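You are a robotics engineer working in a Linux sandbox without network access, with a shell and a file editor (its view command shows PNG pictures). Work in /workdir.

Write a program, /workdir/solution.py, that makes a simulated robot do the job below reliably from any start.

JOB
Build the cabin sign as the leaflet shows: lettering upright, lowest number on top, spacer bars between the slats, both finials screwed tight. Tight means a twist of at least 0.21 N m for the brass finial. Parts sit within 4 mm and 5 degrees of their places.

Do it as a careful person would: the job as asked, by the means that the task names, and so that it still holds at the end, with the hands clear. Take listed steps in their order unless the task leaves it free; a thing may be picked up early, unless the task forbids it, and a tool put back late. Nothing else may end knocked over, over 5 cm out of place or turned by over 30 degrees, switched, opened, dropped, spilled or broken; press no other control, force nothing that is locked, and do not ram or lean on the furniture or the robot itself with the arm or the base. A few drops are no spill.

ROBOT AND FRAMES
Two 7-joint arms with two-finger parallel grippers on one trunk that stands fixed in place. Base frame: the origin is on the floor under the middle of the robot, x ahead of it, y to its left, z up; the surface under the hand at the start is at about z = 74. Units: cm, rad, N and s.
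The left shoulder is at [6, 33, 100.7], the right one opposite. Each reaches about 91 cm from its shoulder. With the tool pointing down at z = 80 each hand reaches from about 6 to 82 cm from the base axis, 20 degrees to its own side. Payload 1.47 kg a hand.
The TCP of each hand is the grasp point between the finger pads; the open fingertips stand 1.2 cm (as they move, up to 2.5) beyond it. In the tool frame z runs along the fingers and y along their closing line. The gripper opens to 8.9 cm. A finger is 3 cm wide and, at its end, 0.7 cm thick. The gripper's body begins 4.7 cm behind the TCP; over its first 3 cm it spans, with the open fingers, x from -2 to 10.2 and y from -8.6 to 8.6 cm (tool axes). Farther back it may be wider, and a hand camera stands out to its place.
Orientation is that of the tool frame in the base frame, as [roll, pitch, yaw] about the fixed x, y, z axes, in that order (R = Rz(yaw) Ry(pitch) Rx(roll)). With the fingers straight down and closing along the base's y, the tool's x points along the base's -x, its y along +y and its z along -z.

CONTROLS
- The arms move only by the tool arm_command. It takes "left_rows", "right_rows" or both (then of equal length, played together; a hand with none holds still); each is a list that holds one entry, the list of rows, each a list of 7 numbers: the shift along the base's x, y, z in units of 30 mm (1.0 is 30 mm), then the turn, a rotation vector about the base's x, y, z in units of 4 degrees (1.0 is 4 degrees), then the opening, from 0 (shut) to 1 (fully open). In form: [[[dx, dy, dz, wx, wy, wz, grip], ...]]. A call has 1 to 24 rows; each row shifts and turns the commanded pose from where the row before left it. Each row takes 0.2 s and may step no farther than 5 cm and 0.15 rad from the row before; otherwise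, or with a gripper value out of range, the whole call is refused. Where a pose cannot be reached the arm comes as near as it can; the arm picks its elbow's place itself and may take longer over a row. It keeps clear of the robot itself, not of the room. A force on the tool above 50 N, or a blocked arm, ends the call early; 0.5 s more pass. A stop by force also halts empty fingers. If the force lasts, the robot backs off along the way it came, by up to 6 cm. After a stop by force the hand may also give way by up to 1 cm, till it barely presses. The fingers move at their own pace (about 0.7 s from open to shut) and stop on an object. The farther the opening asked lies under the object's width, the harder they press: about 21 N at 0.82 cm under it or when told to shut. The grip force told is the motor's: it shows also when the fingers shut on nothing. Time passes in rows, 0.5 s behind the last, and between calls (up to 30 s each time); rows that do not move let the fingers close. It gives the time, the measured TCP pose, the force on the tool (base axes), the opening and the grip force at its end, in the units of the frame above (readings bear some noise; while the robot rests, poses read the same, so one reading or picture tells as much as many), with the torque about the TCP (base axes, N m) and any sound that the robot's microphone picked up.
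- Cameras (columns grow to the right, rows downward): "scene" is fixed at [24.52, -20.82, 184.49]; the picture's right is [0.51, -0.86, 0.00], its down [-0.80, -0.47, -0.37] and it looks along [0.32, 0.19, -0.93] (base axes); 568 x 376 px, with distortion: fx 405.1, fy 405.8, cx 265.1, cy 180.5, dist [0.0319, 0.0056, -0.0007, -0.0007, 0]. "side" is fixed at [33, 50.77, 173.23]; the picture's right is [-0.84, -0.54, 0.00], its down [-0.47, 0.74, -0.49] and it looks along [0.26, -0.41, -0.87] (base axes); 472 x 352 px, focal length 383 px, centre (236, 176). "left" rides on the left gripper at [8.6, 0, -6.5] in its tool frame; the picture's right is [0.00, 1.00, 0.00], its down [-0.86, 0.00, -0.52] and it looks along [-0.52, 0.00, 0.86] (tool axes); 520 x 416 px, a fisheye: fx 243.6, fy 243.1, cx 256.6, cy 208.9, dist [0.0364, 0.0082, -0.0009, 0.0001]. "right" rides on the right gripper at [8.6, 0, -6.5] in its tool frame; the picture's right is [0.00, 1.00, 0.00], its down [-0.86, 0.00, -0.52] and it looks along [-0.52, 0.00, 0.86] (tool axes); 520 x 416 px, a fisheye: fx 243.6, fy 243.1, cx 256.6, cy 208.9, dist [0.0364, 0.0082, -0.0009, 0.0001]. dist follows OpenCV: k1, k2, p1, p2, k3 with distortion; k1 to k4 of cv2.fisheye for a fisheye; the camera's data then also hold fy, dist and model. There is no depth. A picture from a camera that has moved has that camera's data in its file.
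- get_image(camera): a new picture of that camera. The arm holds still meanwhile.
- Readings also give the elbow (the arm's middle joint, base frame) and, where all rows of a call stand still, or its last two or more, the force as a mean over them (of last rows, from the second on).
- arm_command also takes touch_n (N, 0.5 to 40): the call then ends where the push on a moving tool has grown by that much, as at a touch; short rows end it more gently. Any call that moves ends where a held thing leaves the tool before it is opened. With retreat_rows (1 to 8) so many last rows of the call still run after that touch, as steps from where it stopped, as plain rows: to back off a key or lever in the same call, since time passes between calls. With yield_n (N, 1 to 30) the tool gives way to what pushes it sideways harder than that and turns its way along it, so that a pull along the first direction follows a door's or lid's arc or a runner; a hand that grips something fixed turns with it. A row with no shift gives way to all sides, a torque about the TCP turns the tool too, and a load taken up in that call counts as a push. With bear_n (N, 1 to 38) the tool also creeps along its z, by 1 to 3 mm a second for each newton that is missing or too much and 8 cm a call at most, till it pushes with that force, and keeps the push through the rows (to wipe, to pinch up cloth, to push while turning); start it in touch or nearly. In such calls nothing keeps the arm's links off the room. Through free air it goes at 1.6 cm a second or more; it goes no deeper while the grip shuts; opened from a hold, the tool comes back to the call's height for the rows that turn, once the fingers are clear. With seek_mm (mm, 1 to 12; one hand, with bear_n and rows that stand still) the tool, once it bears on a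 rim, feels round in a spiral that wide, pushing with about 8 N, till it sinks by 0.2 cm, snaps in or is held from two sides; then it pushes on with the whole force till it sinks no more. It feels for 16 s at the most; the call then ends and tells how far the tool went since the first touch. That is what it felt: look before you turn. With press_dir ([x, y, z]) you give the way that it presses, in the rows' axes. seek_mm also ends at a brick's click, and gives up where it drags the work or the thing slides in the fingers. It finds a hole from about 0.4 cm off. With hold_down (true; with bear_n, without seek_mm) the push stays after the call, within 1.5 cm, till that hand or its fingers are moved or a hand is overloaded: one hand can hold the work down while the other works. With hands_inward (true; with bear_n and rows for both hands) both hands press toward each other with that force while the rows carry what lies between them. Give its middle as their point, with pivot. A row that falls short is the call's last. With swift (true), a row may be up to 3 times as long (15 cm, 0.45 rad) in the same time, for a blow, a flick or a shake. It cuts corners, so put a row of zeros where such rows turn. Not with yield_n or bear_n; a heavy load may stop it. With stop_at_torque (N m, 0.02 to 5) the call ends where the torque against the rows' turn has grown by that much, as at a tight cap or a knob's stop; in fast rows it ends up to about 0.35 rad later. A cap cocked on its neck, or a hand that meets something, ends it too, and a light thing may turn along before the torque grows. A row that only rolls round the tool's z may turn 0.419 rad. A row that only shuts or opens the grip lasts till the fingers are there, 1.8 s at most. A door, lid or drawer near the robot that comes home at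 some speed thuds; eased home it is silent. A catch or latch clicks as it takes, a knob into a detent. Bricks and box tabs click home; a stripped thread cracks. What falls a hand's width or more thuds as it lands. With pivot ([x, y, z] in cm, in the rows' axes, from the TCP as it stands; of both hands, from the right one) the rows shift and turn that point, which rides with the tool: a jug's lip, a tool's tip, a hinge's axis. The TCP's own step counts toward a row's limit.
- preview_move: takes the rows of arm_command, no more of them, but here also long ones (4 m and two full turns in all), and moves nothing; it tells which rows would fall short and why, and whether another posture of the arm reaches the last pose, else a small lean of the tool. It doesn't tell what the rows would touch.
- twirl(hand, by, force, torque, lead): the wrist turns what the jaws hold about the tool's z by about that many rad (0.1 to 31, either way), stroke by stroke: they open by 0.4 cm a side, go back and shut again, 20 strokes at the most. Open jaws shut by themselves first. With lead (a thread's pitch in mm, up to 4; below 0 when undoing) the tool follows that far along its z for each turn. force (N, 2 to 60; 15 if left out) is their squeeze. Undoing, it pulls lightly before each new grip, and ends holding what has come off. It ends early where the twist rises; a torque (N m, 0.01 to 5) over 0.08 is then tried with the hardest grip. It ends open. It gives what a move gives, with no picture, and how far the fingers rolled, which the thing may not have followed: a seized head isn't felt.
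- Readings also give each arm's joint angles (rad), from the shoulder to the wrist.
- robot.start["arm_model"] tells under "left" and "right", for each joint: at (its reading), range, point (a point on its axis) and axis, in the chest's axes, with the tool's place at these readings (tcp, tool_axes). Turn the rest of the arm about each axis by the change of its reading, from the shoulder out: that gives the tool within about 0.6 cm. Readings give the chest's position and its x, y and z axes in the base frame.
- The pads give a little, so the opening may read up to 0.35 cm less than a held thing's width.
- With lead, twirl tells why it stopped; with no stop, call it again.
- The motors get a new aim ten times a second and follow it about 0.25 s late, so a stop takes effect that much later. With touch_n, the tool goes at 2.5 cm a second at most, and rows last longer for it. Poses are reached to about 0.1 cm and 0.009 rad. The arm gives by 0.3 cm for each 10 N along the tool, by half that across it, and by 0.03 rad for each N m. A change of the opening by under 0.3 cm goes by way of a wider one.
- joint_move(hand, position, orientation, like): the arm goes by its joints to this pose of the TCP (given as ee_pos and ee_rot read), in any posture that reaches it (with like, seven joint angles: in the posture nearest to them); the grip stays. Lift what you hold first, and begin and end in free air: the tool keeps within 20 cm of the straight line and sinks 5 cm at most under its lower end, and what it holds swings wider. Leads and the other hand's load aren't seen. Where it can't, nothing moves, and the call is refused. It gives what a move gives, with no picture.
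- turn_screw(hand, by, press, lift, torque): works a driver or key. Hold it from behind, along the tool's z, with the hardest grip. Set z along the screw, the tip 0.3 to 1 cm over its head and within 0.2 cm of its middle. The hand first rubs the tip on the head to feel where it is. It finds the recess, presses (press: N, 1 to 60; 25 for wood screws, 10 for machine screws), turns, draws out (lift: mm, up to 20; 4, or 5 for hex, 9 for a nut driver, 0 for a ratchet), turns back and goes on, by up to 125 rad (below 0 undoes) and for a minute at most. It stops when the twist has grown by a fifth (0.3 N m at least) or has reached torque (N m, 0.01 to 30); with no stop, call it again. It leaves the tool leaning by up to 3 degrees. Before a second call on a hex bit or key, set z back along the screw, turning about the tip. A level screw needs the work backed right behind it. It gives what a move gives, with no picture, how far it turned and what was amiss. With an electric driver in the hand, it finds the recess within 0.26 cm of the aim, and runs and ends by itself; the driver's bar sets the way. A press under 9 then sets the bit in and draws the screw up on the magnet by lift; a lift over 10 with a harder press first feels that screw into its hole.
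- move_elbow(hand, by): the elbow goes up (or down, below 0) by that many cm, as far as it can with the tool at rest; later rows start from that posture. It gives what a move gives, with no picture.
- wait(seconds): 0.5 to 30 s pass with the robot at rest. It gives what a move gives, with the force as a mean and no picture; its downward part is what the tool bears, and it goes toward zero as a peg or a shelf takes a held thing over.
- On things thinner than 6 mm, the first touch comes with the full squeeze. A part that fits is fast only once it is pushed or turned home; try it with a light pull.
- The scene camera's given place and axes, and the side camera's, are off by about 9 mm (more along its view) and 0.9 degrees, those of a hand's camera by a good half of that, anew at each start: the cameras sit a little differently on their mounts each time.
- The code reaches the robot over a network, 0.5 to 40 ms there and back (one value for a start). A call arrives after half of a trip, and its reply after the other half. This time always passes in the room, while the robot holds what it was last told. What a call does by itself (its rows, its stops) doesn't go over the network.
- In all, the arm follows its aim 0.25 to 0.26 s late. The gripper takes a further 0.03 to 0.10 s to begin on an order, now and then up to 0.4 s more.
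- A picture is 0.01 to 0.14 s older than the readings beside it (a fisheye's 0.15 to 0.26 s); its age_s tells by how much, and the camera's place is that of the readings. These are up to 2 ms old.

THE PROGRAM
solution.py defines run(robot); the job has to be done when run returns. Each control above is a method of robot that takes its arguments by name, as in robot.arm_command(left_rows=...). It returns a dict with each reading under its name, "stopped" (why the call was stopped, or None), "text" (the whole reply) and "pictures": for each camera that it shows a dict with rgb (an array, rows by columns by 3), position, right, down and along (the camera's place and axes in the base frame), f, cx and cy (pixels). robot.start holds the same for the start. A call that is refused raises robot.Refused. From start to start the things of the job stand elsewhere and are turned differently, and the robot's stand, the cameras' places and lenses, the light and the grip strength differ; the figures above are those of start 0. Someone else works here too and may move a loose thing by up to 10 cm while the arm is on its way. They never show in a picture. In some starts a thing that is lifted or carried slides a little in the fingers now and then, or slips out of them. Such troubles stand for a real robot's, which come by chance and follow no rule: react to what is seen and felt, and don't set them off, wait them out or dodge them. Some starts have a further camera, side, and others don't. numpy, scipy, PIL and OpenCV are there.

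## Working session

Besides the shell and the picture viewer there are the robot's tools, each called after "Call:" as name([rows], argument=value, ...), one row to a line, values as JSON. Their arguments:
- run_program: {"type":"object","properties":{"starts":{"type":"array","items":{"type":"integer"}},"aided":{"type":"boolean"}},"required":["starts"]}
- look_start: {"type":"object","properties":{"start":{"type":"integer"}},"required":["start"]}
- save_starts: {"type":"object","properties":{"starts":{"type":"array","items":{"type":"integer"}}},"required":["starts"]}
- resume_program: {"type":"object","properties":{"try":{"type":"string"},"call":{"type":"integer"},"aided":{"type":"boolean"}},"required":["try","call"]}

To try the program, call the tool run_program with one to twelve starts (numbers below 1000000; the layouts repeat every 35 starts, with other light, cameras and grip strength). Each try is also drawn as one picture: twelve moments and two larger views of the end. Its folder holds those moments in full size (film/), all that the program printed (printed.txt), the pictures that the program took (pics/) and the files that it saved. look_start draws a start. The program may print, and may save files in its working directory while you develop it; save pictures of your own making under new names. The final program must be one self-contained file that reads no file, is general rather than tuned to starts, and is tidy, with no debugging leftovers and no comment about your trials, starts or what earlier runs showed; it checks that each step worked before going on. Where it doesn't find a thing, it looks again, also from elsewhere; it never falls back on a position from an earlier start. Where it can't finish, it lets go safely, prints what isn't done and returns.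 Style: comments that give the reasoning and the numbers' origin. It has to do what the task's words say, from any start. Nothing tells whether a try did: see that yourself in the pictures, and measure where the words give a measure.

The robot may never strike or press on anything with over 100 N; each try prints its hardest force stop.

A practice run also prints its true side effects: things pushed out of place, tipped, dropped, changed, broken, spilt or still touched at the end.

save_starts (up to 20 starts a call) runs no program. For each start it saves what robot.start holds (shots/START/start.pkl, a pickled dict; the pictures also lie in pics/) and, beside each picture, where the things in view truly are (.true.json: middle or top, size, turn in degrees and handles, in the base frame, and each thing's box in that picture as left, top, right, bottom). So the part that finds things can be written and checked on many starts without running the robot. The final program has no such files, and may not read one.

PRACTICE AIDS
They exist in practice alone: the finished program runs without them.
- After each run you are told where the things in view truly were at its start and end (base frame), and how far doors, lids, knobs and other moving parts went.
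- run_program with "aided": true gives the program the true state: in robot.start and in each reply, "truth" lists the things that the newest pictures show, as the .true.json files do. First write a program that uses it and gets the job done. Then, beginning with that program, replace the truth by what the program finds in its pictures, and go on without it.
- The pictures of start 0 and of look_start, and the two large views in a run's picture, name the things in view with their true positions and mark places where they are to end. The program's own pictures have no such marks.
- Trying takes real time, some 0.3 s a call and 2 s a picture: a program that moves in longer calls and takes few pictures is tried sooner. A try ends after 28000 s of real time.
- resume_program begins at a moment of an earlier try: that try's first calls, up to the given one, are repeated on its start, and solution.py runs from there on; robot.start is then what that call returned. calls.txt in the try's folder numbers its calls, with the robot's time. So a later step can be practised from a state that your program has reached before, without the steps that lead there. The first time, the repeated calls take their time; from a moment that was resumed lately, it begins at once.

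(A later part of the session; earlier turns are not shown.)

```bash
cd /workdir; wc -l src/* && cat src/a_geom.py src/b_kin.py src/c_shapes.py
```

```text
   93 src/a_geom.py
   68 src/b_kin.py
  234 src/c_shapes.py
  206 src/d_arm.py
  149 src/e_cell.py
  154 src/f_view.py
  140 src/g_fit.py
  280 src/h_find.py
  175 src/i_look.py
  104 src/j_grasp.py
  212 src/k_hands.py
  115 src/m_sign.py
 1930 total
import collections
import contextlib
import functools
import heapq
import itertools
import operator

import cv2
import numpy as np
from scipy import ndimage
from scipy.spatial.transform import Rotation

# --------------------------------------------------------------------------------------
# Poses: 4 x 4 matrices, lengths in cm, angles in rad.
# --------------------------------------------------------------------------------------
X, Y, Z = np.eye(3)
DEG = np.pi / 180


def norm(v):
    return np.sqrt(np.einsum("...k,...k->...", v, v))


def unit(v):
    v = np.asarray(v, float)
    return v / np.maximum(norm(v), 1e-12)[..., None]


def wrap(angle, period=2 * np.pi):
    return (angle + period / 2) % period - period / 2


def rot(vector):
    return Rotation.from_rotvec(vector).as_matrix()


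def rotvec(matrix):
    return Rotation.from_matrix(matrix).as_rotvec()


def pose(point=(0, 0, 0), turn=np.eye(3)):
    T = np.eye(4)
    T[:3, :3], T[:3, 3] = turn, point
    return T


def small_move(step):
    """The pose for a shift and a rotation vector in one array."""
    return pose(step[:3], rot(step[3:]))


def inv(T):
    return pose(-T[:3, :3].T @ T[:3, 3], T[:3, :3].T)


def carry(T, points):
    """Points given in the frame T, in the frame that T is given in."""
    return np.asarray(points, float) @ T[:3, :3].T + T[:3, 3]


def shifted(T, by):
    return pose(T[:3, 3] + by, T[:3, :3])


def axes(z, x):
    """The rotation with this z axis whose x axis is nearest to x."""
    z = unit(z)
    x = unit(x - z * np.dot(x, z))
    return np.column_stack([x, np.cross(z, x), z])


def heading(angle):
    return np.array([np.cos(angle), np.sin(angle), 0.0])


def yaw_of(vector):
    return np.arctan2(vector[1], vector[0])


def apart(A, B):
    """Distance and angle between two poses."""
    return norm(A[:3, 3] - B[:3, 3]), norm(rotvec(A[:3, :3] @ B[:3, :3].T))


def between(A, B, share):
    turn = rot(share * rotvec(B[:3, :3] @ A[:3, :3].T)) @ A[:3, :3]
    return pose(A[:3, 3] + share * (B[:3, 3] - A[:3, 3]), turn)


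def skew(v):
    """Cross-product matrices of an array of vectors."""
    return np.cross(np.eye(3), np.asarray(v)[..., None, :])


# --------------------------------------------------------------------------------------
# Kinematics of one arm, from robot.start["arm_model"].
# --------------------------------------------------------------------------------------
class Chain:
    def __init__(self, model, chest):
        self.at = np.array(model["at"])
        self.low, self.high = np.array(model["range"]).T
        self.points = carry(chest, model["point"])
        self.axes = unit(np.array(model["axis"]) @ chest[:3, :3].T)
        self.tool = chest @ pose(model["tcp"], rot(rotvec(np.array(model["tool_axes"]).T)))
        self.shoulder = self.points[0]
        self.cross = skew(self.axes)

    def forward(self, q):
        """For N postures: the tool poses, and a point on each joint's axis and that axis."""
        change = np.atleast_2d(q) - self.at
        n = len(change)
        R, t = np.tile(np.eye(3), (n, 1, 1)), np.zeros((n, 3))
        points, ways = np.empty((n, 7, 3)), np.empty((n, 7, 3))
        for j, K in enumerate(self.cross):
            points[:, j], ways[:, j] = R @ self.points[j] + t, R @ self.axes[j]
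            a = change[:, j, None, None]
            R = R @ (np.eye(3) + np.sin(a) * K + (1 - np.cos(a)) * (K @ K))
            t = points[:, j] - R @ self.points[j]
        T = np.tile(np.eye(4), (n, 1, 1))
        T[:, :3, :3], T[:, :3, 3] = R @ self.tool[:3, :3], R @ self.tool[:3, 3] + t
        return T, points, ways

    def solve(self, goals, seeds=None):
        """Postures for N tool poses, and which of them reach their pose.

        Joint 3 stays as in the seed (0 by default: elbow on top), which leaves six joints
        for damped Newton steps. Seeded postures are not wrapped, so that they stay on the
        seed's side of the joints' ends."""
        goals = np.reshape(goals, (-1, 4, 4))
        if seeds is None:
            q = np.tile([0.0, 0.2, 0.0, 1.6, 0.0, 1.3, 0.0], (len(goals), 1))
            wrist = goals[:, :3, 3] - 25.0 * goals[:, :3, 2] - self.shoulder
            q[:, 0] = np.arctan2(wrist[:, 1], wrist[:, 0]) * np.sign(self.axes[0, 2])
            T, _, ways = self.forward(q)
            x, wanted = T[:, :3, 0], goals[:, :3, 0]
            q[:, 6] = np.arctan2((np.cross(x, wanted) * ways[:, 6]).sum(1), (x * wanted).sum(1))
        else:
            q = np.array(np.broadcast_to(seeds, (len(goals), 7)))
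        lever = 25.0  # cm that weigh as much as a radian: about the length of the hand
        miss = np.full(len(q), np.inf)
        for _ in range(24):
            busy = miss > 0.005
            if not busy.any():
                break
            T, points, ways = self.forward(q[busy])
            turn = rotvec(goals[busy, :3, :3] @ T[:, :3, :3].transpose(0, 2, 1))
            error = np.hstack([goals[busy, :3, 3] - T[:, :3, 3], lever * turn])
            J = np.concatenate([np.cross(ways, T[:, None, :3, 3] - points), lever * ways], 2)
            J[:, 2] = 0
            miss[busy] = norm(error)
            damping = (0.05 + 0.5 * miss[busy])[:, None, None] * np.eye(7)
            step = np.linalg.solve(J @ J.transpose(0, 2, 1) + damping, J @ error[..., None])
            q[busy] += step[..., 0] / np.maximum(1, np.abs(step).max(1) / 0.6)
        if seeds is None:
            q[:, ::2] = wrap(q[:, ::2])
        return q, miss < 0.05

    def room(self, q):
        """The least distance of any joint from its ends, per posture."""
        return np.minimum(q - self.low, self.high - q).min(-1)


# --------------------------------------------------------------------------------------
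# The kit. Outer sizes are the kit's; joints and fittings were measured in close pictures.
# --------------------------------------------------------------------------------------
TABLE_Z = 74.0
PLINTH = np.array([34.0, 11.0, 3.6])
SPAN = 13.0  # from the plinth's middle to each mortise, and so to each of the rail's holes
MORTISE = 2.3
POST_WIDTH, POST_HEIGHT = 3.4, 18.2
TENON_WIDTH, TENON_LENGTH = 2.0, 2.2
STUD_RADIUS, STUD_LENGTH = 0.3, 2.2
GROOVE_WIDTH, GROOVE_DEPTH = 1.4, 1.0
SLAT = np.array([24.3, 1.2, 3.6])
SPACER = np.array([24.3, 1.2, 1.2])
RAIL = np.array([31.0, 4.2, 1.2])
RAIL_HOLE_RADIUS = 0.4
BALL_RADIUS, BALL_HEIGHT, FLANGE_RADIUS = 1.4, 2.8, 1.3
BOARD = np.array([33.0, 19.0, 0.8])
# Each slat's number, and where its text ends. Read from the slat's middle, the number runs from
# -9.3 to -6.25 cm on all of them, and the name begins at -5.4 cm.
SLATS = {"blue": (18, 9.1), "red": (16, 6.9), "black": (14, 5.1), "green": (12, 5.9)}
NUMBER_FROM, NUMBER_TO, NAME_FROM = -9.3, -6.25, -5.4
CORNERS = np.array(list(itertools.product((-1, 1), repeat=3)), float)


class Shape:
    """Boxes (for hiding and colliding) and edges (for fitting to pictures) of one thing."""

    def __init__(self, colour):
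        self.colour = colour
        self.boxes, self.samples, self.rods, self.balls = [], [], [], []

    @property
    def half(self):
        return self.boxes[0][1]

    @property
    def long_axis(self):
        return X if self.half[0] > self.half[2] else Z

    def edge(self, a, b, one, other):
        """A straight edge between the faces with these two outward normals."""
        a, b = np.array(a, float), np.array(b, float)
        count = max(3, int(norm(b - a) / (0.8 if norm(b - a) > 6 else 0.25)))
        for share in np.linspace(0, 1, count + 2)[1:-1]:
            self.samples.append((a + share * (b - a), unit(b - a), one, other))

    def prism(self, outline, bottom, top):
        """The edges of a prism along z. Its outline runs anticlockwise, a hole's clockwise."""
        points = np.array([[x, y, 0.0] for x, y in outline])
        sides = unit(np.cross(np.roll(points, -1, 0) - points, Z))
        for k, (a, b) in enumerate(zip(points, np.roll(points, -1, 0))):
            self.edge(a + top * Z, b + top * Z, sides[k], Z)
            self.edge(a + bottom * Z, b + bottom * Z, sides[k], -Z)
            if np.cross(sides[k - 1], sides[k])[2] > 0.5:
                self.edge(a + bottom * Z, a + top * Z, sides[k - 1], sides[k])

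    def block(self, middle, size, colour=None, edges=True):
        middle, half = np.array(middle, float), np.array(size, float) / 2
        self.boxes.append((middle, half, colour or self.colour))
        if edges:
            self.prism(rectangle(middle, half), middle[2] - half[2], middle[2] + half[2])
        return self

    def ring(self, middle, radius, face, hole):
        for angle in np.arange(16) * np.pi / 8:
            out = heading(angle)
            self.samples.append((middle + radius * out, np.cross(Z, out), face,
                                 -out if hole else out))

    def outline(self, eye):
        """The edge points that face an eye at this place in the shape's frame: their
        places, their edges' directions, and the ways out of the solid."""
        self.samples = np.asarray(self.samples)
        point, along, one, other = self.samples.transpose(1, 0, 2)
        sight = unit(eye - point)
        a, b = (one * sight).sum(1), (other * sight).sum(1)
        keep = np.maximum(a, b) > 0.02
        groups = [(point[keep], along[keep], unit(one + other)[keep])]
        for middle, radius in self.rods:
            out = unit(np.cross(Z, eye - middle)) * [[1], [-1]]
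            groups.append((middle + radius * out, np.array([Z, Z]), out))
        for middle, radius in self.balls:
            frame = axes(eye - middle, np.array([0.3, 0.5, 0.1]))
            out = np.array([heading(a) for a in np.arange(32) * np.pi / 16]) @ frame.T
            sine = min(radius / norm(eye - middle), 0.9)
            rim = middle + radius * (np.sqrt(1 - sine ** 2) * out + sine * frame[:, 2])
            groups.append((rim, np.cross(frame[:, 2], out), out))
        return [np.concatenate(column) for column in zip(*groups)]


def rectangle(middle, half):
    return [(middle[0] + i * half[0], middle[1] + j * half[1])
            for i, j in ((1, 1), (-1, 1), (-1, -1), (1, -1))]


def plinth_shape():
    shape = Shape("wood").block((0, 0, 0), PLINTH)
    for end in (-SPAN, SPAN):
        hole = rectangle((end, 0), (MORTISE / 2, MORTISE / 2))
        shape.prism(hole[::-1], -PLINTH[2] / 2, PLINTH[2] / 2)
    return shape


def post_shape():
    """Origin in the middle of the body, z towards the stud, x out of the groove."""
    w, h, g = POST_WIDTH / 2, POST_HEIGHT / 2, GROOVE_WIDTH / 2
    shape = Shape("wood").block((0, 0, 0), (2 * w, 2 * w, 2 * h), edges=False)
    floor = w - GROOVE_DEPTH
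    shape.prism(rectangle((0, 0), (w, w)) + [(w, -g), (floor, -g), (floor, g), (w, g)], -h, h)
    shape.block((0, 0, -h - TENON_LENGTH / 2), (TENON_WIDTH, TENON_WIDTH, TENON_LENGTH))
    shape.block((0, 0, h + STUD_LENGTH / 2), (0.42, 0.42, STUD_LENGTH), "steel", edges=False)
    shape.rods = [((h + z) * Z, STUD_RADIUS) for z in np.linspace(0.3, STUD_LENGTH - 0.3, 6)]
    return shape


def rail_shape():
    shape = Shape("wood").block((0, 0, 0), RAIL)
    for end, side in itertools.product((-SPAN, SPAN), (-1, 1)):
        shape.ring(end * X + side * RAIL[2] / 2 * Z, RAIL_HOLE_RADIUS, side * Z, hole=True)
    return shape


def finial_shape():
    """Origin in the middle of the ball, the threaded foot towards -z."""
    shape = Shape("brass").block((0, 0, 0), (1.65, 1.65, 1.65), edges=False)
    shape.block((0, 0, 0.5 - BALL_HEIGHT), (1.7, 1.7, 1.0), edges=False)
    shape.balls = [(np.zeros(3), BALL_RADIUS)]
    shape.ring(-BALL_HEIGHT * Z, FLANGE_RADIUS, -Z, hole=False)
    return shape


def slat_board_shape():
    """x towards the block with the two sockets, which is the end far from the robot."""
    shape = Shape("board").block((0, 0, 0), BOARD)
    shape.block((13.2, 0, 1.5), (4.6, 17.0, 2.2), "pine")
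    return shape


def spacer_board_shape():
    shape = Shape("board").block((0, 0, 0), BOARD)
    for x in (-11.0, 4.2):
        shape.block((x, 0.5, 0.8), (0.9, 17.0, 0.8), "pine")
    return shape


SHAPES = {"plinth": plinth_shape(), "post": post_shape(), "rail": rail_shape(),
          "finial": finial_shape(), "spacer": Shape("cream").block((0, 0, 0), SPACER),
          "slat board": slat_board_shape(), "spacer board": spacer_board_shape(),
          **{colour: Shape(colour).block((0, 0, 0), SLAT)
             for colour in SLATS}}


class Boxes:
    """Boxes in the base frame, each a pose and its half sizes."""

    def __init__(self, boxes):
        poses = np.reshape([T for T, _ in boxes], (-1, 4, 4))
        self.half = np.reshape([half for _, half in boxes], (-1, 1, 3))
        self.turn = poses[:, :3, :3]
        self.middle = poses[:, None, :3, 3]

    def distance(self, points):
        """Signed distance from each point to the nearest box."""
        beyond = np.abs((points - self.middle) @ self.turn) - self.half
        outside = np.maximum(beyond, 0)
        distance = np.sqrt(np.einsum("bpk,bpk->bp", outside, outside))
        inside = np.maximum(np.maximum(beyond[..., 0], beyond[..., 1]), beyond[..., 2])
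        return (distance + np.minimum(inside, 0)).min(0, initial=99.0)

    def meet(self, eye, ways):
        """How many times its way each ray from the eye goes before it meets a box (slab test)."""
        nearest = np.full(len(ways), 1e3)
        for turn, middle, half in zip(self.turn, self.middle, self.half):
            slowness = 1 / (turn.T @ ways.T + 1e-12)
            mid, spread = ((middle - eye) @ turn).T * slowness, half.T * np.abs(slowness)
            enter, leave = (mid - spread).max(0), (mid + spread).min(0)
            np.minimum(nearest, enter, out=nearest, where=(enter < leave) & (leave > 0))
        return nearest


def box_between(low, high):
    low, high = np.array(low, float), np.array(high, float)
    return pose((low + high) / 2), np.abs(high - low) / 2


def skin(box, step):
    """Points all over a box's surface, at most this far apart."""
    T, half = box
    ticks = [np.linspace(-1, 1, int(np.ceil(2 * h / step)) + 1) for h in half]
    grid = np.array(list(itertools.product(*ticks)))
    return carry(T, grid[np.abs(grid).max(1) == 1] * half)


@functools.lru_cache(None)
def skin_of(kind, step):
    return np.vstack([skin((pose(middle), half), step) for middle, half, _ in SHAPES[kind].boxes])


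class Thing:
    """A part or a board, and where it is believed to be: in the base frame, or in the tool
    frame of the arm that holds it."""

    def __init__(self, kind, T):
        self.kind, self.shape = kind, SHAPES[kind]
        self.local, self.holder = T, None
        self.level = False  # it rests level on the table or on another level thing
        self.sure = False  # it has been seen well enough to plan a hold on it
        self.built = False  # it sits in its place in the sign

    def __str__(self):
        return f"slat {SLATS[self.kind][0]}" if self.kind in SLATS else self.kind

    @property
    def T(self):
        return self.holder.tool @ self.local if self.holder else self.local

    def move(self, step):
        self.local = self.local @ small_move(step)

    def pass_to(self, holder):
        self.local = inv(holder.tool) @ self.T if holder else self.T
        if self.holder:
            self.holder.held = None
        if holder:
            holder.held = self
        self.holder, self.level = holder, False

    def boxes(self, T=None):
        T = self.T if T is None else T
        return [(T @ pose(middle), half) for middle, half, _ in self.shape.boxes]

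    def skin(self, T=None, step=1.3):
        return carry(self.T if T is None else T, skin_of(self.kind, step))
```

```bash
cd /workdir && cat src/d_arm.py src/e_cell.py
```

```text
# --------------------------------------------------------------------------------------
# The hand's bulk, and one arm's plain moves.
# --------------------------------------------------------------------------------------
FULL_GAP = 8.9
FINGER_HALF_WIDTH = 1.5
TIP = 2.45  # fingertips beyond the TCP at openings up to 4 cm


class Trouble(Exception):
    """A step did not go as planned. Whoever catches this looks again and tries anew."""


class NoWay(Trouble):
    """No way to do a step was found. Nothing has been disturbed."""


@functools.lru_cache(None)
def hand_boxes(gap):
    """The hand as boxes in the tool frame, the six boxes of the fingers first."""
    # The fingers ride on 5.5 cm links: tips 1.2 cm beyond the TCP when open, 2.5 at most.
    tip = np.sqrt(5.5 ** 2 - (3.55 - (FULL_GAP - gap) / 2) ** 2) - 3.0
    g, w = gap / 2, FINGER_HALF_WIDTH
    pieces = [((-w, g, tip - 1.8), (w, g + 0.75, tip)),
              ((-w, g, tip - 4.2), (w, g + 1.35, tip - 1.8)),
              ((-w, g, tip - 5.8), (w, g + 2.1, tip - 4.2)),
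              ((-1.3, g + 0.5, tip - 9.8), (1.3, g + 4.3, tip - 5.8))]
    boxes = [box_between(np.multiply(a, (1, side, 1)), np.multiply(b, (1, side, 1)))
             for a, b in pieces for side in (1, -1)]
    camera = rot(-31 * DEG * Y)
    return boxes + [box_between((-2.4, -5.2, -7.0), (2.4, 5.2, -4.7)),
                    box_between((-3.2, -5.2, -10.0), (3.2, 5.2, -7.0)),
                    box_between((-3.8, -5.6, -19.0), (3.8, 5.6, -10.0)),
                    (pose((9.4, 0, -7.9), camera), np.array([1.6, 1.8, 1.5])),
                    (pose((5.8, 0, -10.6), camera), np.array([2.8, 0.7, 0.6]))]


@functools.lru_cache(None)
def hand_skin(gap):
    """Points on the hand, and the room that each needs: little for fingers, which work
    close to things, more for the body, whose points lie farther apart."""
    groups = [skin(box, 1.0 if k < 6 else 2.2) for k, box in enumerate(hand_boxes(gap))]
    needs = [np.full(len(group), 0.0 if k < 6 else 0.5) for k, group in enumerate(groups)]
    return np.vstack(groups), np.concatenate(needs)


def tenth(value):
    return round(float(value), 1)


class Arm:
    # Radii that hold upper arm, the forearm's two stretches, wrist and flange, with their
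    # joints' housings.
    LINK_RADII = np.array([8.5, 8.0, 7.0, 6.5, 5.0])

    def __init__(self, robot, side):
        self.robot, self.side = robot, side
        start = robot.start
        chest = pose(start["chest position"], rot(rotvec(np.array(start["chest axes"]).T)))
        self.chain = Chain(start["arm_model"][side], chest)
        self.bias = np.zeros(3)  # from the pose readings to where the hand camera puts the tool
        self.sightings = []
        self.read(start)
        self.aim = self.tool.copy()  # the commanded pose, from which rows count
        self.grip = 1.0
        self.held = None
        self.camera = Camera(start["pictures"][side])
        self.settled = True
        self.other = None

    def read(self, reply):
        def value(name):
            return np.array(reply[f"{self.side}_{name}"], float)

        turn = Rotation.from_euler("xyz", value("ee_rot")).as_matrix()
        self.tool = pose(value("ee_pos") + self.bias, turn)
        self.q, self.gap = value("joint angles"), float(value("finger_gap"))
        self.force = value("mean force" if f"{self.side}_mean force" in reply else "contact_force")
        self.moment = value("moment")

    def locate(self, given):
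        """Takes the tool's pose from the camera's, since things are measured against that.
        It differs from the plain reading by a constant in the tool's axes, where the mount is
        not as documented, and by one in the base's. Least squares tells the two apart."""
        tool, R = given @ inv(MOUNT), self.tool[:3, :3]
        self.sightings.append(np.c_[R, np.eye(3), tool[:3, 3] - self.tool[:3, 3] + self.bias,
                                    rotvec(tool[:3, :3] @ R.T)])
        rows = np.vstack([*self.sightings, 0.2 * np.eye(3, 8, 3)])
        mount = small_move(np.linalg.lstsq(rows[:, :6], rows[:, 6:], rcond=None)[0][:3].T.ravel())
        tool = self.camera.placed(given) @ inv(mount @ MOUNT)
        change = tool[:3, 3] - self.tool[:3, 3]
        self.bias, self.aim, self.tool = self.bias + change, shifted(self.aim, change), tool

    def call(self, control, **arguments):
        reply = getattr(self.robot, control)(**arguments)
        self.read(reply)
        self.settled = control == "wait"
        return reply

    def skeleton(self, q):
        """For N postures: the tool poses and the six points that the links run between."""
        T, points, ways = self.chain.forward(q)
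        elbow, wrist = points[:, 3], points[:, 4]
        bend = wrist + ways[:, 4] * ((elbow - wrist) * ways[:, 4]).sum(1)[:, None] * 0.7
        top, flange = (T[:, :3, 3] - back * T[:, :3, 2] for back in (25.0, 20.0))
        return T, np.stack([points[:, 0], elbow, bend, wrist, top, flange], 1)

    def boxes(self, q=None, gap=None):
        """Hand and links as boxes in the base frame, now or in another posture."""
        T, bones = self.skeleton(self.q if q is None else q)
        tool = self.tool if q is None else T[0]
        hand = hand_boxes(tenth(self.gap if gap is None else gap))
        boxes = [(tool @ B, half) for B, half in hand]
        for a, b, r in zip(bones[0], bones[0, 1:], 0.9 * self.LINK_RADII):
            frame = axes(b - a, np.cross(b - a, Z) + 0.01 * tool[:3, 0])
            boxes.append((pose((a + b) / 2, frame), np.array([r, r, norm(b - a) / 2 + 0.7 * r])))
        return boxes

    def clearance(self, postures, obstacles, gap, load=None):
        """The least room around hand, load (points in the tool frame) and links, per posture."""
        points, needs = hand_skin(tenth(gap))
        if load is not None:
            points, needs = np.vstack([points, load]), np.r_[needs, np.zeros(len(load))]
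        share = np.linspace(0.2, 1, 5)[:, None, None]
        needs = np.r_[needs, np.tile(self.LINK_RADII, 5)]
        room = []
        for T, bones in zip(*self.skeleton(postures)):
            links = (bones[:-1] + share * (bones[1:] - bones[:-1])).reshape(-1, 3)
            room.append((obstacles.distance(np.vstack([carry(T, points), links])) - needs).min())
        return np.array(room)

    def rows(self, steps, **options):
        """Plays steps of (shift, rotation vector), 24 to a call. Returns why it stopped."""
        rows = [[*map(float, shift / 3), *map(float, turn / (4 * DEG)), float(self.grip)]
                for shift, turn in steps]
        for first in range(0, len(rows), 24):
            reply = self.call("arm_command", **{f"{self.side}_rows": [rows[first:first + 24]]},
                              **options)
            if reply["stopped"]:
                self.aim = self.tool.copy()
                self.feel_hold()
                return reply["stopped"]
        return None

    def line(self, goal, pace=3.0, rest=0, **options):
        """A straight move, pace cm to a row, then so many rows at rest. Returns why it
        stopped early, if it did."""
        shift, turn = goal[:3, 3] - self.aim[:3, 3], rotvec(goal[:3, :3] @ self.aim[:3, :3].T)
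        count = int(np.ceil(max(norm(shift) / pace, norm(turn) / 0.13, 0.1)))
        still = (np.zeros(3), np.zeros(3))
        stopped = self.rows([(shift / count, turn / count)] * count + [still] * rest, **options)
        if not stopped:
            self.aim, self.settled = goal.copy(), rest >= 2
        elif "touch_n" in options:
            # After a touch the commanded pose stays on the line, level with the tool.
            way = unit(shift)
            self.aim = shifted(goal, way * np.dot(self.tool[:3, 3] - goal[:3, 3], way))
        return stopped

    def glide(self, goal, pace=3.0, rest=0):
        """A straight move through free air, which has to arrive."""
        stopped = self.line(goal, pace, rest)
        distance, angle = apart(self.tool, goal)
        if stopped or distance > 0.8 or angle > 0.05:
            self.aim = self.tool.copy()
            raise Trouble(stopped or f"the {self.side} hand fell short of a pose")

    def correct(self, goal):
        """A small move in free air that counts from the measured pose, which takes out the
        millimetre or so by which the arm misses its aim."""
        self.aim = self.tool.copy()
        self.glide(goal, pace=1.0, rest=2)

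    def feel_hold(self):
        if self.held and self.gap < 0.5:  # the thinnest part keeps the fingers 0.85 cm apart
            raise Trouble(f"the {self.held} has slipped out of the fingers")

    def swing(self, q, goal):
        """Goes by the joints to the posture q, in which the tool has the pose goal. Returns
        whether the robot accepted that."""
        angles = Rotation.from_matrix(goal[:3, :3]).as_euler("xyz")
        try:
            reply = self.call("joint_move", hand=self.side, like=q.tolist(),
                              position=(goal[:3, 3] - self.bias).tolist(), orientation=angles.tolist())
        except self.robot.Refused:
            return False
        self.aim = self.tool.copy() if reply["stopped"] else goal.copy()
        self.feel_hold()
        if reply["stopped"]:
            raise Trouble(reply["stopped"])
        return True

    def fingers(self, gap):
        """Opens to this gap, or grips with full force at 0."""
        if abs(gap / FULL_GAP - self.grip) > 0.005:
            self.grip = float(np.clip(gap / FULL_GAP, 0, 1))
            self.line(self.aim)

    def settle(self):
        """Pictures are up to 0.26 s old, and the arm creeps on that long after a move."""
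        if not self.settled:
            self.call("wait", seconds=0.5)

    def load(self):
        return self.held.skin(self.held.local) if self.held else None


# --------------------------------------------------------------------------------------
# The work cell: what stands where, and how an arm gets about without touching it.
# --------------------------------------------------------------------------------------
# The bench's furniture in cm from the point midway between the two boards, a few cm larger
# than it measures, since the boards lie up to 2 cm off their usual spots.
TABLE_FRONT, TABLE_BACK, TABLE_HALF_WIDTH = -20.0, 58.0, 59.0
FURNITURE = [((TABLE_FRONT - 4, -63, TABLE_Z - 6), (62, 63, TABLE_Z)),  # table top
             ((31, -46, 104), (62, 14, 140)),  # wall shelf with its brackets and basket
             ((27, -75, 148), (62, 45, 190)),  # upper shelf
             ((57, -90, 60), (70, 90, 190)),  # wall
             ((-90, -100, 40), (12, -60, 190))]  # rack
# The plate that both arms stand on, and the pole between them, in the base frame.
ROBOT_BODY = [((-20, -48, 60), (15, 48, 76)), ((-12, -5, 74), (2, 5, 190))]


def pointing_down(point, yaw=0.0):
    return pose(point, axes(-Z, heading(yaw)))


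class Cell:
    def __init__(self, robot):
        self.robot = robot
        self.left, self.right = self.arms = [Arm(robot, "left"), Arm(robot, "right")]
        self.left.other, self.right.other = self.right, self.left
        self.things = []
        self.middle = None
        # Until the bench has been seen, keep above anything that may stand on it.
        self.room = [box_between(*ends) for ends in ROBOT_BODY]
        self.unseen = [box_between((18, -70, 60), (110, 75, TABLE_Z + 22.6))]

    def furnish(self, slat_board, spacer_board):
        """Places the furniture and the leaflet, once the boards' poses are known."""
        self.middle = (slat_board[:3, 3] + spacer_board[:3, 3]) / 2 * [1, 1, 0]
        del self.room[len(ROBOT_BODY):]
        self.room += [box_between(self.middle + low, self.middle + high) for low, high in FURNITURE]
        # The leaflet, 42 cm wide and 30 cm long, leans back by 29 degrees from a line 19 to
        # 22 cm behind the spacer board's middle.
        foot = pose(spacer_board[:3, 3] * [1, 1, 0] + [18.0, 0, TABLE_Z], rot(29 * DEG * Y))
        self.room.append((foot @ pose((4, 0, 14)), np.array([4, 24.5, 17.5])))

    def named(self, kind, built=None):
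        return [thing for thing in self.things if thing.kind == kind and built in (None, thing.built)]

    @property
    def plinth(self):
        return self.named("plinth")[0]

    def besides(self, thing):
        return [other for other in self.things if other is not thing]

    def obstacles(self, without=(), extra=()):
        """Everything but the arms, the things in the hands and those named."""
        skip = [*without, self.left.held, self.right.held]
        boxes = [box for thing in self.things if thing not in skip for box in thing.boxes()]
        return Boxes(self.room + self.unseen + boxes + list(extra))

    @staticmethod
    def bulk(arm):
        return arm.boxes() + (arm.held.boxes() if arm.held else [])

    @staticmethod
    def way_is_free(arm, a, b, obstacles):
        """Checks the straight way in joint space. It has to keep 2 cm off things, less only
        near an end that is closer than that itself."""
        # No joint moves any point of hand or load faster than these radii.
        travel = np.abs(b - a) @ [70, 70, 35, 55, 35, 40, 17]
        postures = np.linspace(a, b, int(travel / 4) + 3)
        load = arm.load()
        first, last = arm.clearance(postures[[0, -1]], obstacles, arm.gap, load)
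        gone = np.linspace(0, travel, len(postures))
        needed = np.minimum(2.0, np.minimum(first + 0.04 * gone, last + 0.04 * gone[::-1]) - 0.3)
        order = sorted(range(1, len(postures) - 1), key=lambda k: (k % 8 != 4, k % 2))
        return all(arm.clearance(postures[k], obstacles, arm.gap, load)[0] >= needed[k]
                   for k in order)

    def route(self, arm, goal, obstacles):
        """Postures that lead to the posture goal: the shortest free path over a few raised
        and drawn-in versions of its ends (Dijkstra, checking edges only when they are due)."""
        nodes = [arm.q, goal]
        for q in (arm.q, goal, (arm.q + goal) / 2):
            T = arm.chain.forward(q)[0][0]
            inward = unit((arm.chain.shoulder + 30 * X - T[:3, 3]) * [1, 1, 0])
            moves = [up * Z + back * inward
                     for up, back in ((7, 0), (15, 0), (26, 0), (8, 8), (18, 10), (28, 16), (5, 20))]
            raised, good = arm.chain.solve([shifted(T, move) for move in moves], q)
            nodes += list(raised[good & (arm.chain.room(raised) > 0.03)])
            nodes.append(np.array([wrap(q[0] + q[2]) / 2, -0.5, 0, 1.9, 0, 1.7, q[6]]))
        roomy = arm.clearance(np.array(nodes), obstacles, arm.gap, arm.load()) > 2.0
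        roomy[:2] = True
        queue, done = [(0.0, [0])], set()
        while queue:
            cost, path = heapq.heappop(queue)
            here = path[-1]
            if here in done or (here and not self.way_is_free(arm, nodes[path[-2]], nodes[here],
                                                               obstacles)):
                continue
            if here == 1:
                return [nodes[k] for k in path[1:]]
            done.add(here)
            for k in np.flatnonzero(roomy):
                heapq.heappush(queue, (cost + 1 + norm(nodes[k] - nodes[here]), path + [k]))
        return None

    def travel(self, arm, goal, q, sweep=()):
        """Takes the tool to the pose goal in the posture q. The other arm is parked first if
        it is in the way of that, or of the postures in sweep that are to follow."""
        other = Boxes(self.bulk(arm.other))
        crowded = arm.clearance(np.array([q, *sweep]), other, arm.gap, arm.load()).min() < 1.5
        path = None if crowded else self.route(arm, q, self.obstacles(extra=self.bulk(arm.other)))
        if path is None and not arm.other.held:
            self.park(arm.other)
            path = self.route(arm, q, self.obstacles(extra=self.bulk(arm.other)))
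        if path is None:
            raise NoWay(f"no free way for the {arm.side} arm")
        self.follow(arm, path, goal)

    @staticmethod
    def follow(arm, path, goal):
        """joint_move refuses ways that stray 20 cm from the straight line or sag 5 cm, so
        legs that come near that are halved, and so are long legs that it refuses anyway."""
        path = list(path)
        while path:
            tools = arm.chain.forward(np.linspace(arm.q, path[0], 9))[0]
            points = tools[:, :3, 3]
            strays = norm(points - np.linspace(points[0], points[-1], 9)).max()
            sags = min(points[0, 2], points[-1, 2]) - points[:, 2].min()
            if strays < 14 and sags < 3 and arm.swing(path[0], tools[-1] if path[1:] else goal):
                path.pop(0)
            elif norm(path[0] - arm.q) > 0.3:
                path.insert(0, (arm.q + path[0]) / 2)
            else:
                raise NoWay(f"the {arm.side} arm cannot go the way that was planned")

    def park(self, arm):
        """Draws a hand back to its own side, high above the table."""
        obstacles = self.obstacles(extra=self.bulk(arm.other))
        side = np.sign(arm.chain.shoulder[1])
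        for x, y in ((30, 48), (30, 42), (28, 36), (26, 31)):
            goal = pointing_down((x, side * y, 114))
            q = arm.chain.solve(goal)[0][0]
            if arm.clearance(q, obstacles, FULL_GAP, arm.load())[0] > 3:
                if apart(arm.tool, goal)[0] < 1:
                    return
                path = self.route(arm, q, obstacles)
                if path:
                    return self.follow(arm, path, goal)
        raise NoWay(f"the {arm.side} arm cannot draw back")
```

```bash
cd /workdir && cat src/f_view.py src/g_fit.py
```

```text
# --------------------------------------------------------------------------------------
# The hand cameras and their pictures.
# --------------------------------------------------------------------------------------
MOUNT = pose((8.6, 0, -6.5), rot(-31.15 * DEG * Y) @ rot(90 * DEG * Z))  # as documented
# A pixel's warmth (R - B), hue (R - 2G + B) and brightness, on a logarithmic scale and less
# those of the grey table, hardly depend on the light or the camera. Each material is a mixture
# of normal distributions fitted to its pixels: share, means, deviations, correlations.
TONES = np.array([[1, 0, -1], [1, -2, 1], [1 / 3, 1 / 3, 1 / 3]], np.float32)
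MATERIALS = [
    ("table", 0.03, (-0.038, -0.007, -0.192), (0.082, 0.016, 0.279), (0.56, -0.89, -0.51)),
    ("table", 0.05, (0.034, 0.003, -0.492), (0.032, 0.016, 0.212), (0.11, -0.54, 0.01)),
    ("table", 0.93, (-0.004, -0.001, -0.005), (0.018, 0.011, 0.089), (0.07, -0.11, -0.04)),
    ("wood", 0.15, (0.465, 0.027, -0.788), (0.194, 0.034, 0.341), (-0.33, -0.62, -0.06)),
    ("wood", 0.64, (0.660, -0.011, -0.399), (0.098, 0.038, 0.133), (-0.88, -0.56, 0.46)),
    ("wood", 0.22, (0.371, 0.057, -0.155), (0.121, 0.019, 0.193), (-0.42, -0.78, 0.28)),
    ("board", 0.23, (0.273, 0.010, -0.999), (0.146, 0.036, 0.513), (-0.01, -0.82, -0.12)),
    ("board", 0.77, (0.349, 0.005, -0.694), (0.055, 0.023, 0.209), (-0.40, 0.06, -0.11)),
    ("pine", 1.00, (0.511, -0.093, -0.274), (0.090, 0.037, 0.300), (-0.75, -0.23, -0.12)),
    ("cream", 0.15, (0.204, -0.064, -0.304), (0.066, 0.034, 0.187), (-0.60, -0.58, 0.55)),
    ("cream", 0.85, (0.109, -0.036, 0.199), (0.060, 0.029, 0.110), (-0.71, 0.02, -0.15)),
    ("brass", 1.00, (1.142, -0.608, -0.798), (0.230, 0.132, 0.386), (-0.90, -0.82, 0.57)),
    ("red", 0.10, (0.896, 0.527, -1.599), (0.190, 0.192, 0.354), (0.77, 0.21, -0.10)),
    ("red", 0.90, (0.997, 0.759, -0.737), (0.257, 0.235, 0.216), (0.92, -0.82, -0.69)),
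    ("green", 0.57, (0.054, -0.500, -0.973), (0.148, 0.212, 0.319), (0.63, -0.19, 0.51)),
    ("green", 0.43, (-0.218, -0.793, -0.792), (0.063, 0.114, 0.105), (0.86, 0.23, 0.44)),
    ("blue", 0.34, (-0.370, 0.112, -0.756), (0.166, 0.057, 0.430), (-0.42, 0.20, -0.32)),
    ("blue", 0.66, (-0.830, 0.065, -0.706), (0.145, 0.057, 0.236), (0.83, 0.32, 0.56)),
    ("black", 0.32, (0.052, 0.016, -1.463), (0.109, 0.056, 0.217), (-0.51, 0.53, -0.52)),
    ("black", 0.68, (0.035, -0.013, -1.151), (0.043, 0.029, 0.216), (-0.12, -0.06, 0.38)),
]


def sample(image, uv):
    """The image's values at an array of pixel positions, 0 outside it."""
    flat = np.asarray(uv, np.float32).reshape(-1, 2)
    rows = np.resize(flat, (len(flat) // 512 + 1, 512, 2))  # remap takes no very long rows
    values = cv2.remap(image, rows, None, cv2.INTER_LINEAR)
    return values.reshape(-1, *image.shape[2:])[:len(flat)].reshape(uv.shape[:-1] + image.shape[2:])


class Camera:
    """A fisheye lens, and how far the camera really sits from its given place."""
    COARSE = 2  # pixels from one ray to the next, for maps that need no detail

    def __init__(self, picture):
        self.size = picture["rgb"].shape[1::-1]
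        self.focal = np.array([picture["f"], picture["fy"]])
        self.centre = np.array([picture["cx"], picture["cy"]]) - 0.5  # pixel centres are whole
        self.dist = picture["dist"]
        self.fix = np.eye(4)  # the error of its mount, in its own frame
        self.offset = np.eye(4)  # the error of its arm's footing, along and about the base's axes
        grid = np.dstack(np.meshgrid(*(np.arange(0.5, n, self.COARSE) for n in self.size)))
        plane, angles = (grid - self.centre) / self.focal, np.linspace(0, 1.5, 300)
        angle = np.interp(norm(plane), self.bent(angles), angles)
        self.rays = np.dstack([unit(plane) * np.sin(angle)[..., None], np.cos(angle)])
        # Beyond 60 degrees from its axis the lens shows black.
        self.lit = (angle < 1.04) & (grid > 2).all(2) & (grid < np.subtract(self.size, 3)).all(2)

    def move(self, step):
        self.fix, self.offset = self.fix @ small_move(step[:6]), self.offset @ small_move(step[6:])

    def placed(self, given):
        return pose(given[:3, 3] + self.offset[:3, 3], self.offset[:3, :3] @ given[:3, :3])

    def bent(self, angle):
        k, square = self.dist, angle * angle
        return angle * (1 + square * (k[0] + square * (k[1] + square * (k[2] + square * k[3]))))

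    def pixels(self, points):
        radius = np.sqrt(points[..., 0] ** 2 + points[..., 1] ** 2) + 1e-9
        scale = self.bent(np.minimum(np.arctan2(radius, points[..., 2]), 1.5)) / radius
        return points[..., :2] * scale[..., None] * self.focal + self.centre


class View:
    """A picture from one arm's camera, with where both hands were at that moment."""

    def __init__(self, arm, picture):
        self.camera = arm.camera
        turn = np.column_stack([picture["right"], picture["down"], picture["along"]])
        self.given = pose(picture["position"], rot(rotvec(turn)))
        self.nudge = np.eye(4)  # what is left of the camera's errors at this place
        arm.locate(self.given)
        self.tools = {hand: hand.tool for hand in (arm, arm.other)}
        self.image = cv2.GaussianBlur(picture["rgb"].astype(np.float32), (0, 0), 0.6)
        # How far each ray gets before it meets the robot. The first nine boxes of a hand are
        # all that its own camera sees of it.
        parts = [(T, half + 0.25) for T, half in arm.boxes()[:9] + arm.other.boxes()]
        depth = np.where(self.camera.lit, self.depth(Boxes(parts)), 0)
        self.free = ndimage.minimum_filter(depth, 3).astype(np.float32)
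        self.brightness = np.log(self.image.mean(2) + 12)
        self.chance = self.materials()

    @property
    def T(self):
        return self.camera.placed(self.given) @ self.camera.fix @ self.nudge

    def move(self, step):
        self.nudge = self.nudge @ small_move(step)

    @property
    def eye(self):
        return self.T[:3, 3]

    def depth(self, boxes):
        rays = self.camera.rays
        return boxes.meet(self.eye, rays.reshape(-1, 3) @ self.T[:3, :3].T).reshape(rays.shape[:2])

    def tones(self):
        """Warmth, hue and brightness of each pixel against those of the table near it."""
        tones = np.log(self.image + 12) @ TONES.T  # 12 grey levels drown the grain in the dark
        rays = self.camera.rays @ self.T[:3, :3].T
        spot = self.eye + rays * (TABLE_Z - self.eye[2]) / np.minimum(rays[..., 2:], -0.01)
        few = cv2.resize(tones, self.free.shape[::-1])
        grey = (norm(few[..., :2]) < 0.24) & (few[..., 2] > np.log(50)) & (self.free > 200)
        table = grey & (np.abs(spot[..., 0] - 62) < 30) & (np.abs(spot[..., 1]) < 56)
        chosen = next(mask for mask in (table, grey, self.camera.lit) if mask.sum() > 500)
        usual = np.median(few[chosen], 0)
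        off = few - usual
        # Paper, floor and deep shadows would mislead; daylight shifts the warmth, not the hue.
        plain = table & (np.abs(off) < [0.13, 0.03, 0.7]).all(2)
        sums = cv2.resize(np.dstack([off * plain[..., None], plain]), None, fx=1 / 4, fy=1 / 4,
                          interpolation=cv2.INTER_AREA)
        sums = cv2.GaussianBlur(sums, (0, 0), 4)
        return tones - usual - cv2.resize(sums[..., :3] / (sums[..., 3:] + 0.01), self.camera.size)

    def materials(self):
        """For each material, a map of the chance that a pixel shows it."""
        tones = self.tones()
        density = collections.defaultdict(float)
        for name, share, mean, deviation, (a, b, c) in MATERIALS:
            root = np.diag(deviation) @ np.linalg.cholesky([[1, a, b], [a, 1, c], [b, c, 1]])
            off = cv2.transform(tones, np.linalg.solve(root, np.c_[np.eye(3), np.negative(mean)]))
            square = np.minimum(np.einsum("ijk,ijk->ij", off, off), 60)
            density[name] += np.float32(share / np.linalg.det(root)) * np.exp(-square / 2)
        total = sum(density.values()) + 0.5  # the remainder: none of these
        return {name: value / total for name, value in density.items()}

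    def project(self, points):
        return self.camera.pixels(carry(inv(self.T), points))

    def sees(self, points):
        """Where points are in the picture, and which are in it and not behind the robot."""
        uv = self.project(points)
        return uv, sample(self.free, uv / Camera.COARSE) > norm(points - self.eye)

    def place_of(self, thing):
        return self.tools[thing.holder] @ thing.local if thing.holder else thing.local

    def boxes(self, things, grown=0.0):
        return Boxes([(T, half + grown) for thing in things
                      for T, half in thing.boxes(self.place_of(thing))])


# --------------------------------------------------------------------------------------
# Fitting known shapes to the edges in several pictures at once.
# --------------------------------------------------------------------------------------
class Trace:
    """The edges that one thing should show in one picture."""

    def __init__(self, view, thing, known):
        self.view, self.thing = view, thing
        T, known = view.place_of(thing), dict.fromkeys([thing, *known])
        points, along, out = thing.shape.outline(carry(inv(T), view.eye))
        uv, shown = view.sees(carry(T, points))
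        run = (view.project(carry(T, points + 0.01 * along)) - uv) / 0.01
        shown &= norm(run) > 2  # pixels to the cm; less means that the edge is seen end on
        sights = carry(T, points + 0.05 * out) - view.eye
        shown[shown] = view.boxes(known).meet(view.eye, sights[shown]) > 1
        self.points, out, self.uv, self.run = points[shown], out[shown], uv[shown], unit(run[shown])
        across = self.run[:, ::-1] * [1, -1]
        beside = carry(T, self.points + 0.3 * out)
        self.across = across * np.sign(((view.project(beside) - self.uv) * across).sum(1))[:, None]
        # From close by, edges are blurred and every error looms larger, so all lengths in the
        # picture count in units of this many pixels.
        self.zoom = np.hypot(1, 16 / norm(sights[shown]))[:, None]
        self.under = (out @ T[2, :3] < -0.4) & (thing.holder is None)
        self.at_end = np.abs(out @ thing.shape.long_axis) > 0.5
        # The rim: where the thing's own colour should end.
        colour = thing.shape.colour
        alike = [other for other in known if other.shape.colour == colour]
        own = Boxes([(pose(middle), half) for middle, half, c in thing.shape.boxes if c == colour])
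        self.rim = view.boxes(alike).meet(view.eye, beside - view.eye) > 9
        self.rim &= (own.distance(self.points) < 0.01) | bool(thing.shape.balls)

    def profile(self, image, steps):
        lines = self.uv[:, None] + np.asarray(steps)[:, None] * (self.zoom * self.across)[:, None]
        return sum(sample(image, lines + k * self.run[:, None]) for k in (-1, 0, 1)) / 3

    def agreement(self):
        """Per point, half for the thing's colour ending there and half for a crisp edge.
        Edges inside the rim have only their crispness to show."""
        chance = self.profile(self.view.chance[self.thing.shape.colour], (-3, -1.8, 2, 3.5))
        self.match(2)
        crisp = self.weight * np.exp(-norm((self.found - self.uv) / self.zoom) ** 2)
        ends = chance @ [0.5, 0.5, -0.5, -0.5]
        return np.where(self.rim, np.where(self.under, ends, (ends + crisp) / 2), 1.5 * np.minimum(crisp, 0.5))

    def match(self, reach):
        """Finds each point's edge within so many pixels across it: the steepest change of
        colour, preferably near, and on the rim preferably where the thing's colour ends."""
        steps = np.arange(-reach - 1, reach + 1.1, 0.5)
        colours = self.profile(self.view.image, steps)
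        slope = ndimage.gaussian_filter1d(norm(colours[:, 2:] - colours[:, :-2]), 0.8, axis=1)
        before, here, after, steps = slope[:, :-2], slope[:, 1:-1], slope[:, 2:], steps[2:-2]
        chance = self.view.chance[self.thing.shape.colour]
        ends = np.clip(self.profile(chance, steps - 2) - self.profile(chance, steps + 2), 0, 1)
        # Inner edges are too easily taken for wood grain until the pose is nearly right.
        trust = np.minimum(np.where(self.rim, 0.2, 0.5 if reach < 4 else 0.1)[:, None] + 1.2 * ends, 1)
        merit = (here > after) * (here >= before) * here * trust * np.exp(-(steps / reach) ** 2)
        best = np.arange(len(merit)), merit.argmax(1)
        a, b, c = before[best], here[best], after[best]
        offset = steps[best[1]] + np.clip((a - c) / np.minimum(a - 2 * b + c, -1e-6), -1, 1) / 4
        self.found = self.uv + offset[:, None] * self.zoom * self.across
        # Slopes under 2 grey levels a pixel are grain.
        self.weight = (merit[best] > 0) * np.clip((b - 2) / 10, 0, 1) * trust[best]
        # A lower edge is often lost in shade, and must not take the upper one's place then.
        off = (self.found[:, None] - self.uv) / self.zoom
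        taken = ((np.abs((off * self.run).sum(2)) < 8) & (np.abs(self.run @ self.run.T) > 0.95)
                 & (np.abs((off * self.across).sum(2)) < np.abs(offset)[:, None] + 0.7) & ~self.under)
        self.weight *= np.where(self.under, 0.5 * ~taken.any(1), 1)

    def equations(self):
        """The misses, and their slopes for small moves of the thing, the view and the camera."""
        view, across = self.view, self.across / self.zoom
        T = view.T
        M = inv(T) @ view.place_of(self.thing)
        seen = carry(M, self.points)
        uv = view.camera.pixels(seen + 1e-3 * np.eye(4, 3)[:, None])
        slope = ((uv[:3] - uv[3]) * across).sum(2).T / 1e-3
        own, shift, turn = slope @ M[:3, :3], -slope, -np.cross(seen, slope)
        return ((self.found - uv[3]) * across).sum(1), {
            self.thing: np.hstack([own, np.cross(self.points, own)]), view: np.hstack([shift, turn]),
            view.camera: np.hstack([shift, turn, shift @ T[:3, :3].T, turn @ T[:3, :3].T])}


def stiffness(thing):
    """How firmly a fit holds each of a thing's six freedoms at its value, in square pixels
    per square cm or rad. What rests level can only slide and turn on its support, and what is
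    held between the pads (to 0.03 cm and 0.005 rad)."""
    if thing.holder:
        pinched = np.abs(thing.local[1, :3]) > 0.7
        return np.r_[1 + 1e3 * pinched, 30 + 4e4 * ~pinched]
    upright = np.abs(thing.T[2, :3]) > 0.7
    return np.r_[1 + 1e5 * upright * thing.level, 30 + 1e7 * ~upright * thing.level]


def fit(things, views, known, reaches, calibrate=False, nudge=False):
    """Moves the things until their edges lie on those in the pictures (Gauss-Newton with
    Cauchy weights, matching anew for each reach). If asked, the cameras' errors are found
    too, or each view may give a little, so that things are measured against each other."""
    firmness = {thing: stiffness(thing) for thing in things}
    for view in views:
        if calibrate:  # mounts are off by about 0.5 cm and 0.01 rad, footings by a fifth of it
            firmness[view.camera] = np.repeat([3, 1e4, 75, 2e5], 3)
        if nudge:  # 0.06 cm and 0.001 rad remain after that
            firmness[view] = np.repeat([300, 1e6], 3)
    ends = np.cumsum([len(values) for values in firmness.values()])
    slots = dict(zip(firmness, np.split(np.arange(ends[-1]), ends)))
    firm, moved = np.concatenate(list(firmness.values())), np.zeros(ends[-1])
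    for reach in reaches:
        traces = [Trace(view, thing, known) for view in views for thing in things]
        traces = [trace for trace in traces if len(trace.uv)]
        for trace in traces:
            trace.match(reach)
        for tolerance in (reach / 2, reach / 3, reach / 4):
            H, b = np.diag(firm), -firm * moved
            for trace in traces:
                miss, slopes = trace.equations()
                weight = trace.weight / (1 + (miss / tolerance) ** 2)
                own = np.concatenate([slots[key] for key in slopes if key in slots])
                J = np.hstack([slopes[key] for key in slopes if key in slots])
                H[np.ix_(own, own)] += J.T @ (J * weight[:, None])
                b[own] += J.T @ (weight * miss)
            step = np.linalg.solve(H, b)
            moved += step
            for key, own in slots.items():
                key.move(step[own])


def edge_marks(thing, views, known):
    """For a thing's edge points in view: their agreement, which of them are on its rim, and
    which at its ends."""
    traces = [Trace(view, thing, known) for view in views]
    return [np.concatenate(column)
            for column in zip(*((trace.agreement(), trace.rim, trace.at_end) for trace in traces))]


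def support(thing, views, known):
    """From 0 to 1: how much of a thing's rim the pictures show where it is believed to be."""
    marks, rim, _ = edge_marks(thing, views, known)
    return marks[rim].sum() / (rim.sum() + 8)  # a handful of points prove nothing
```

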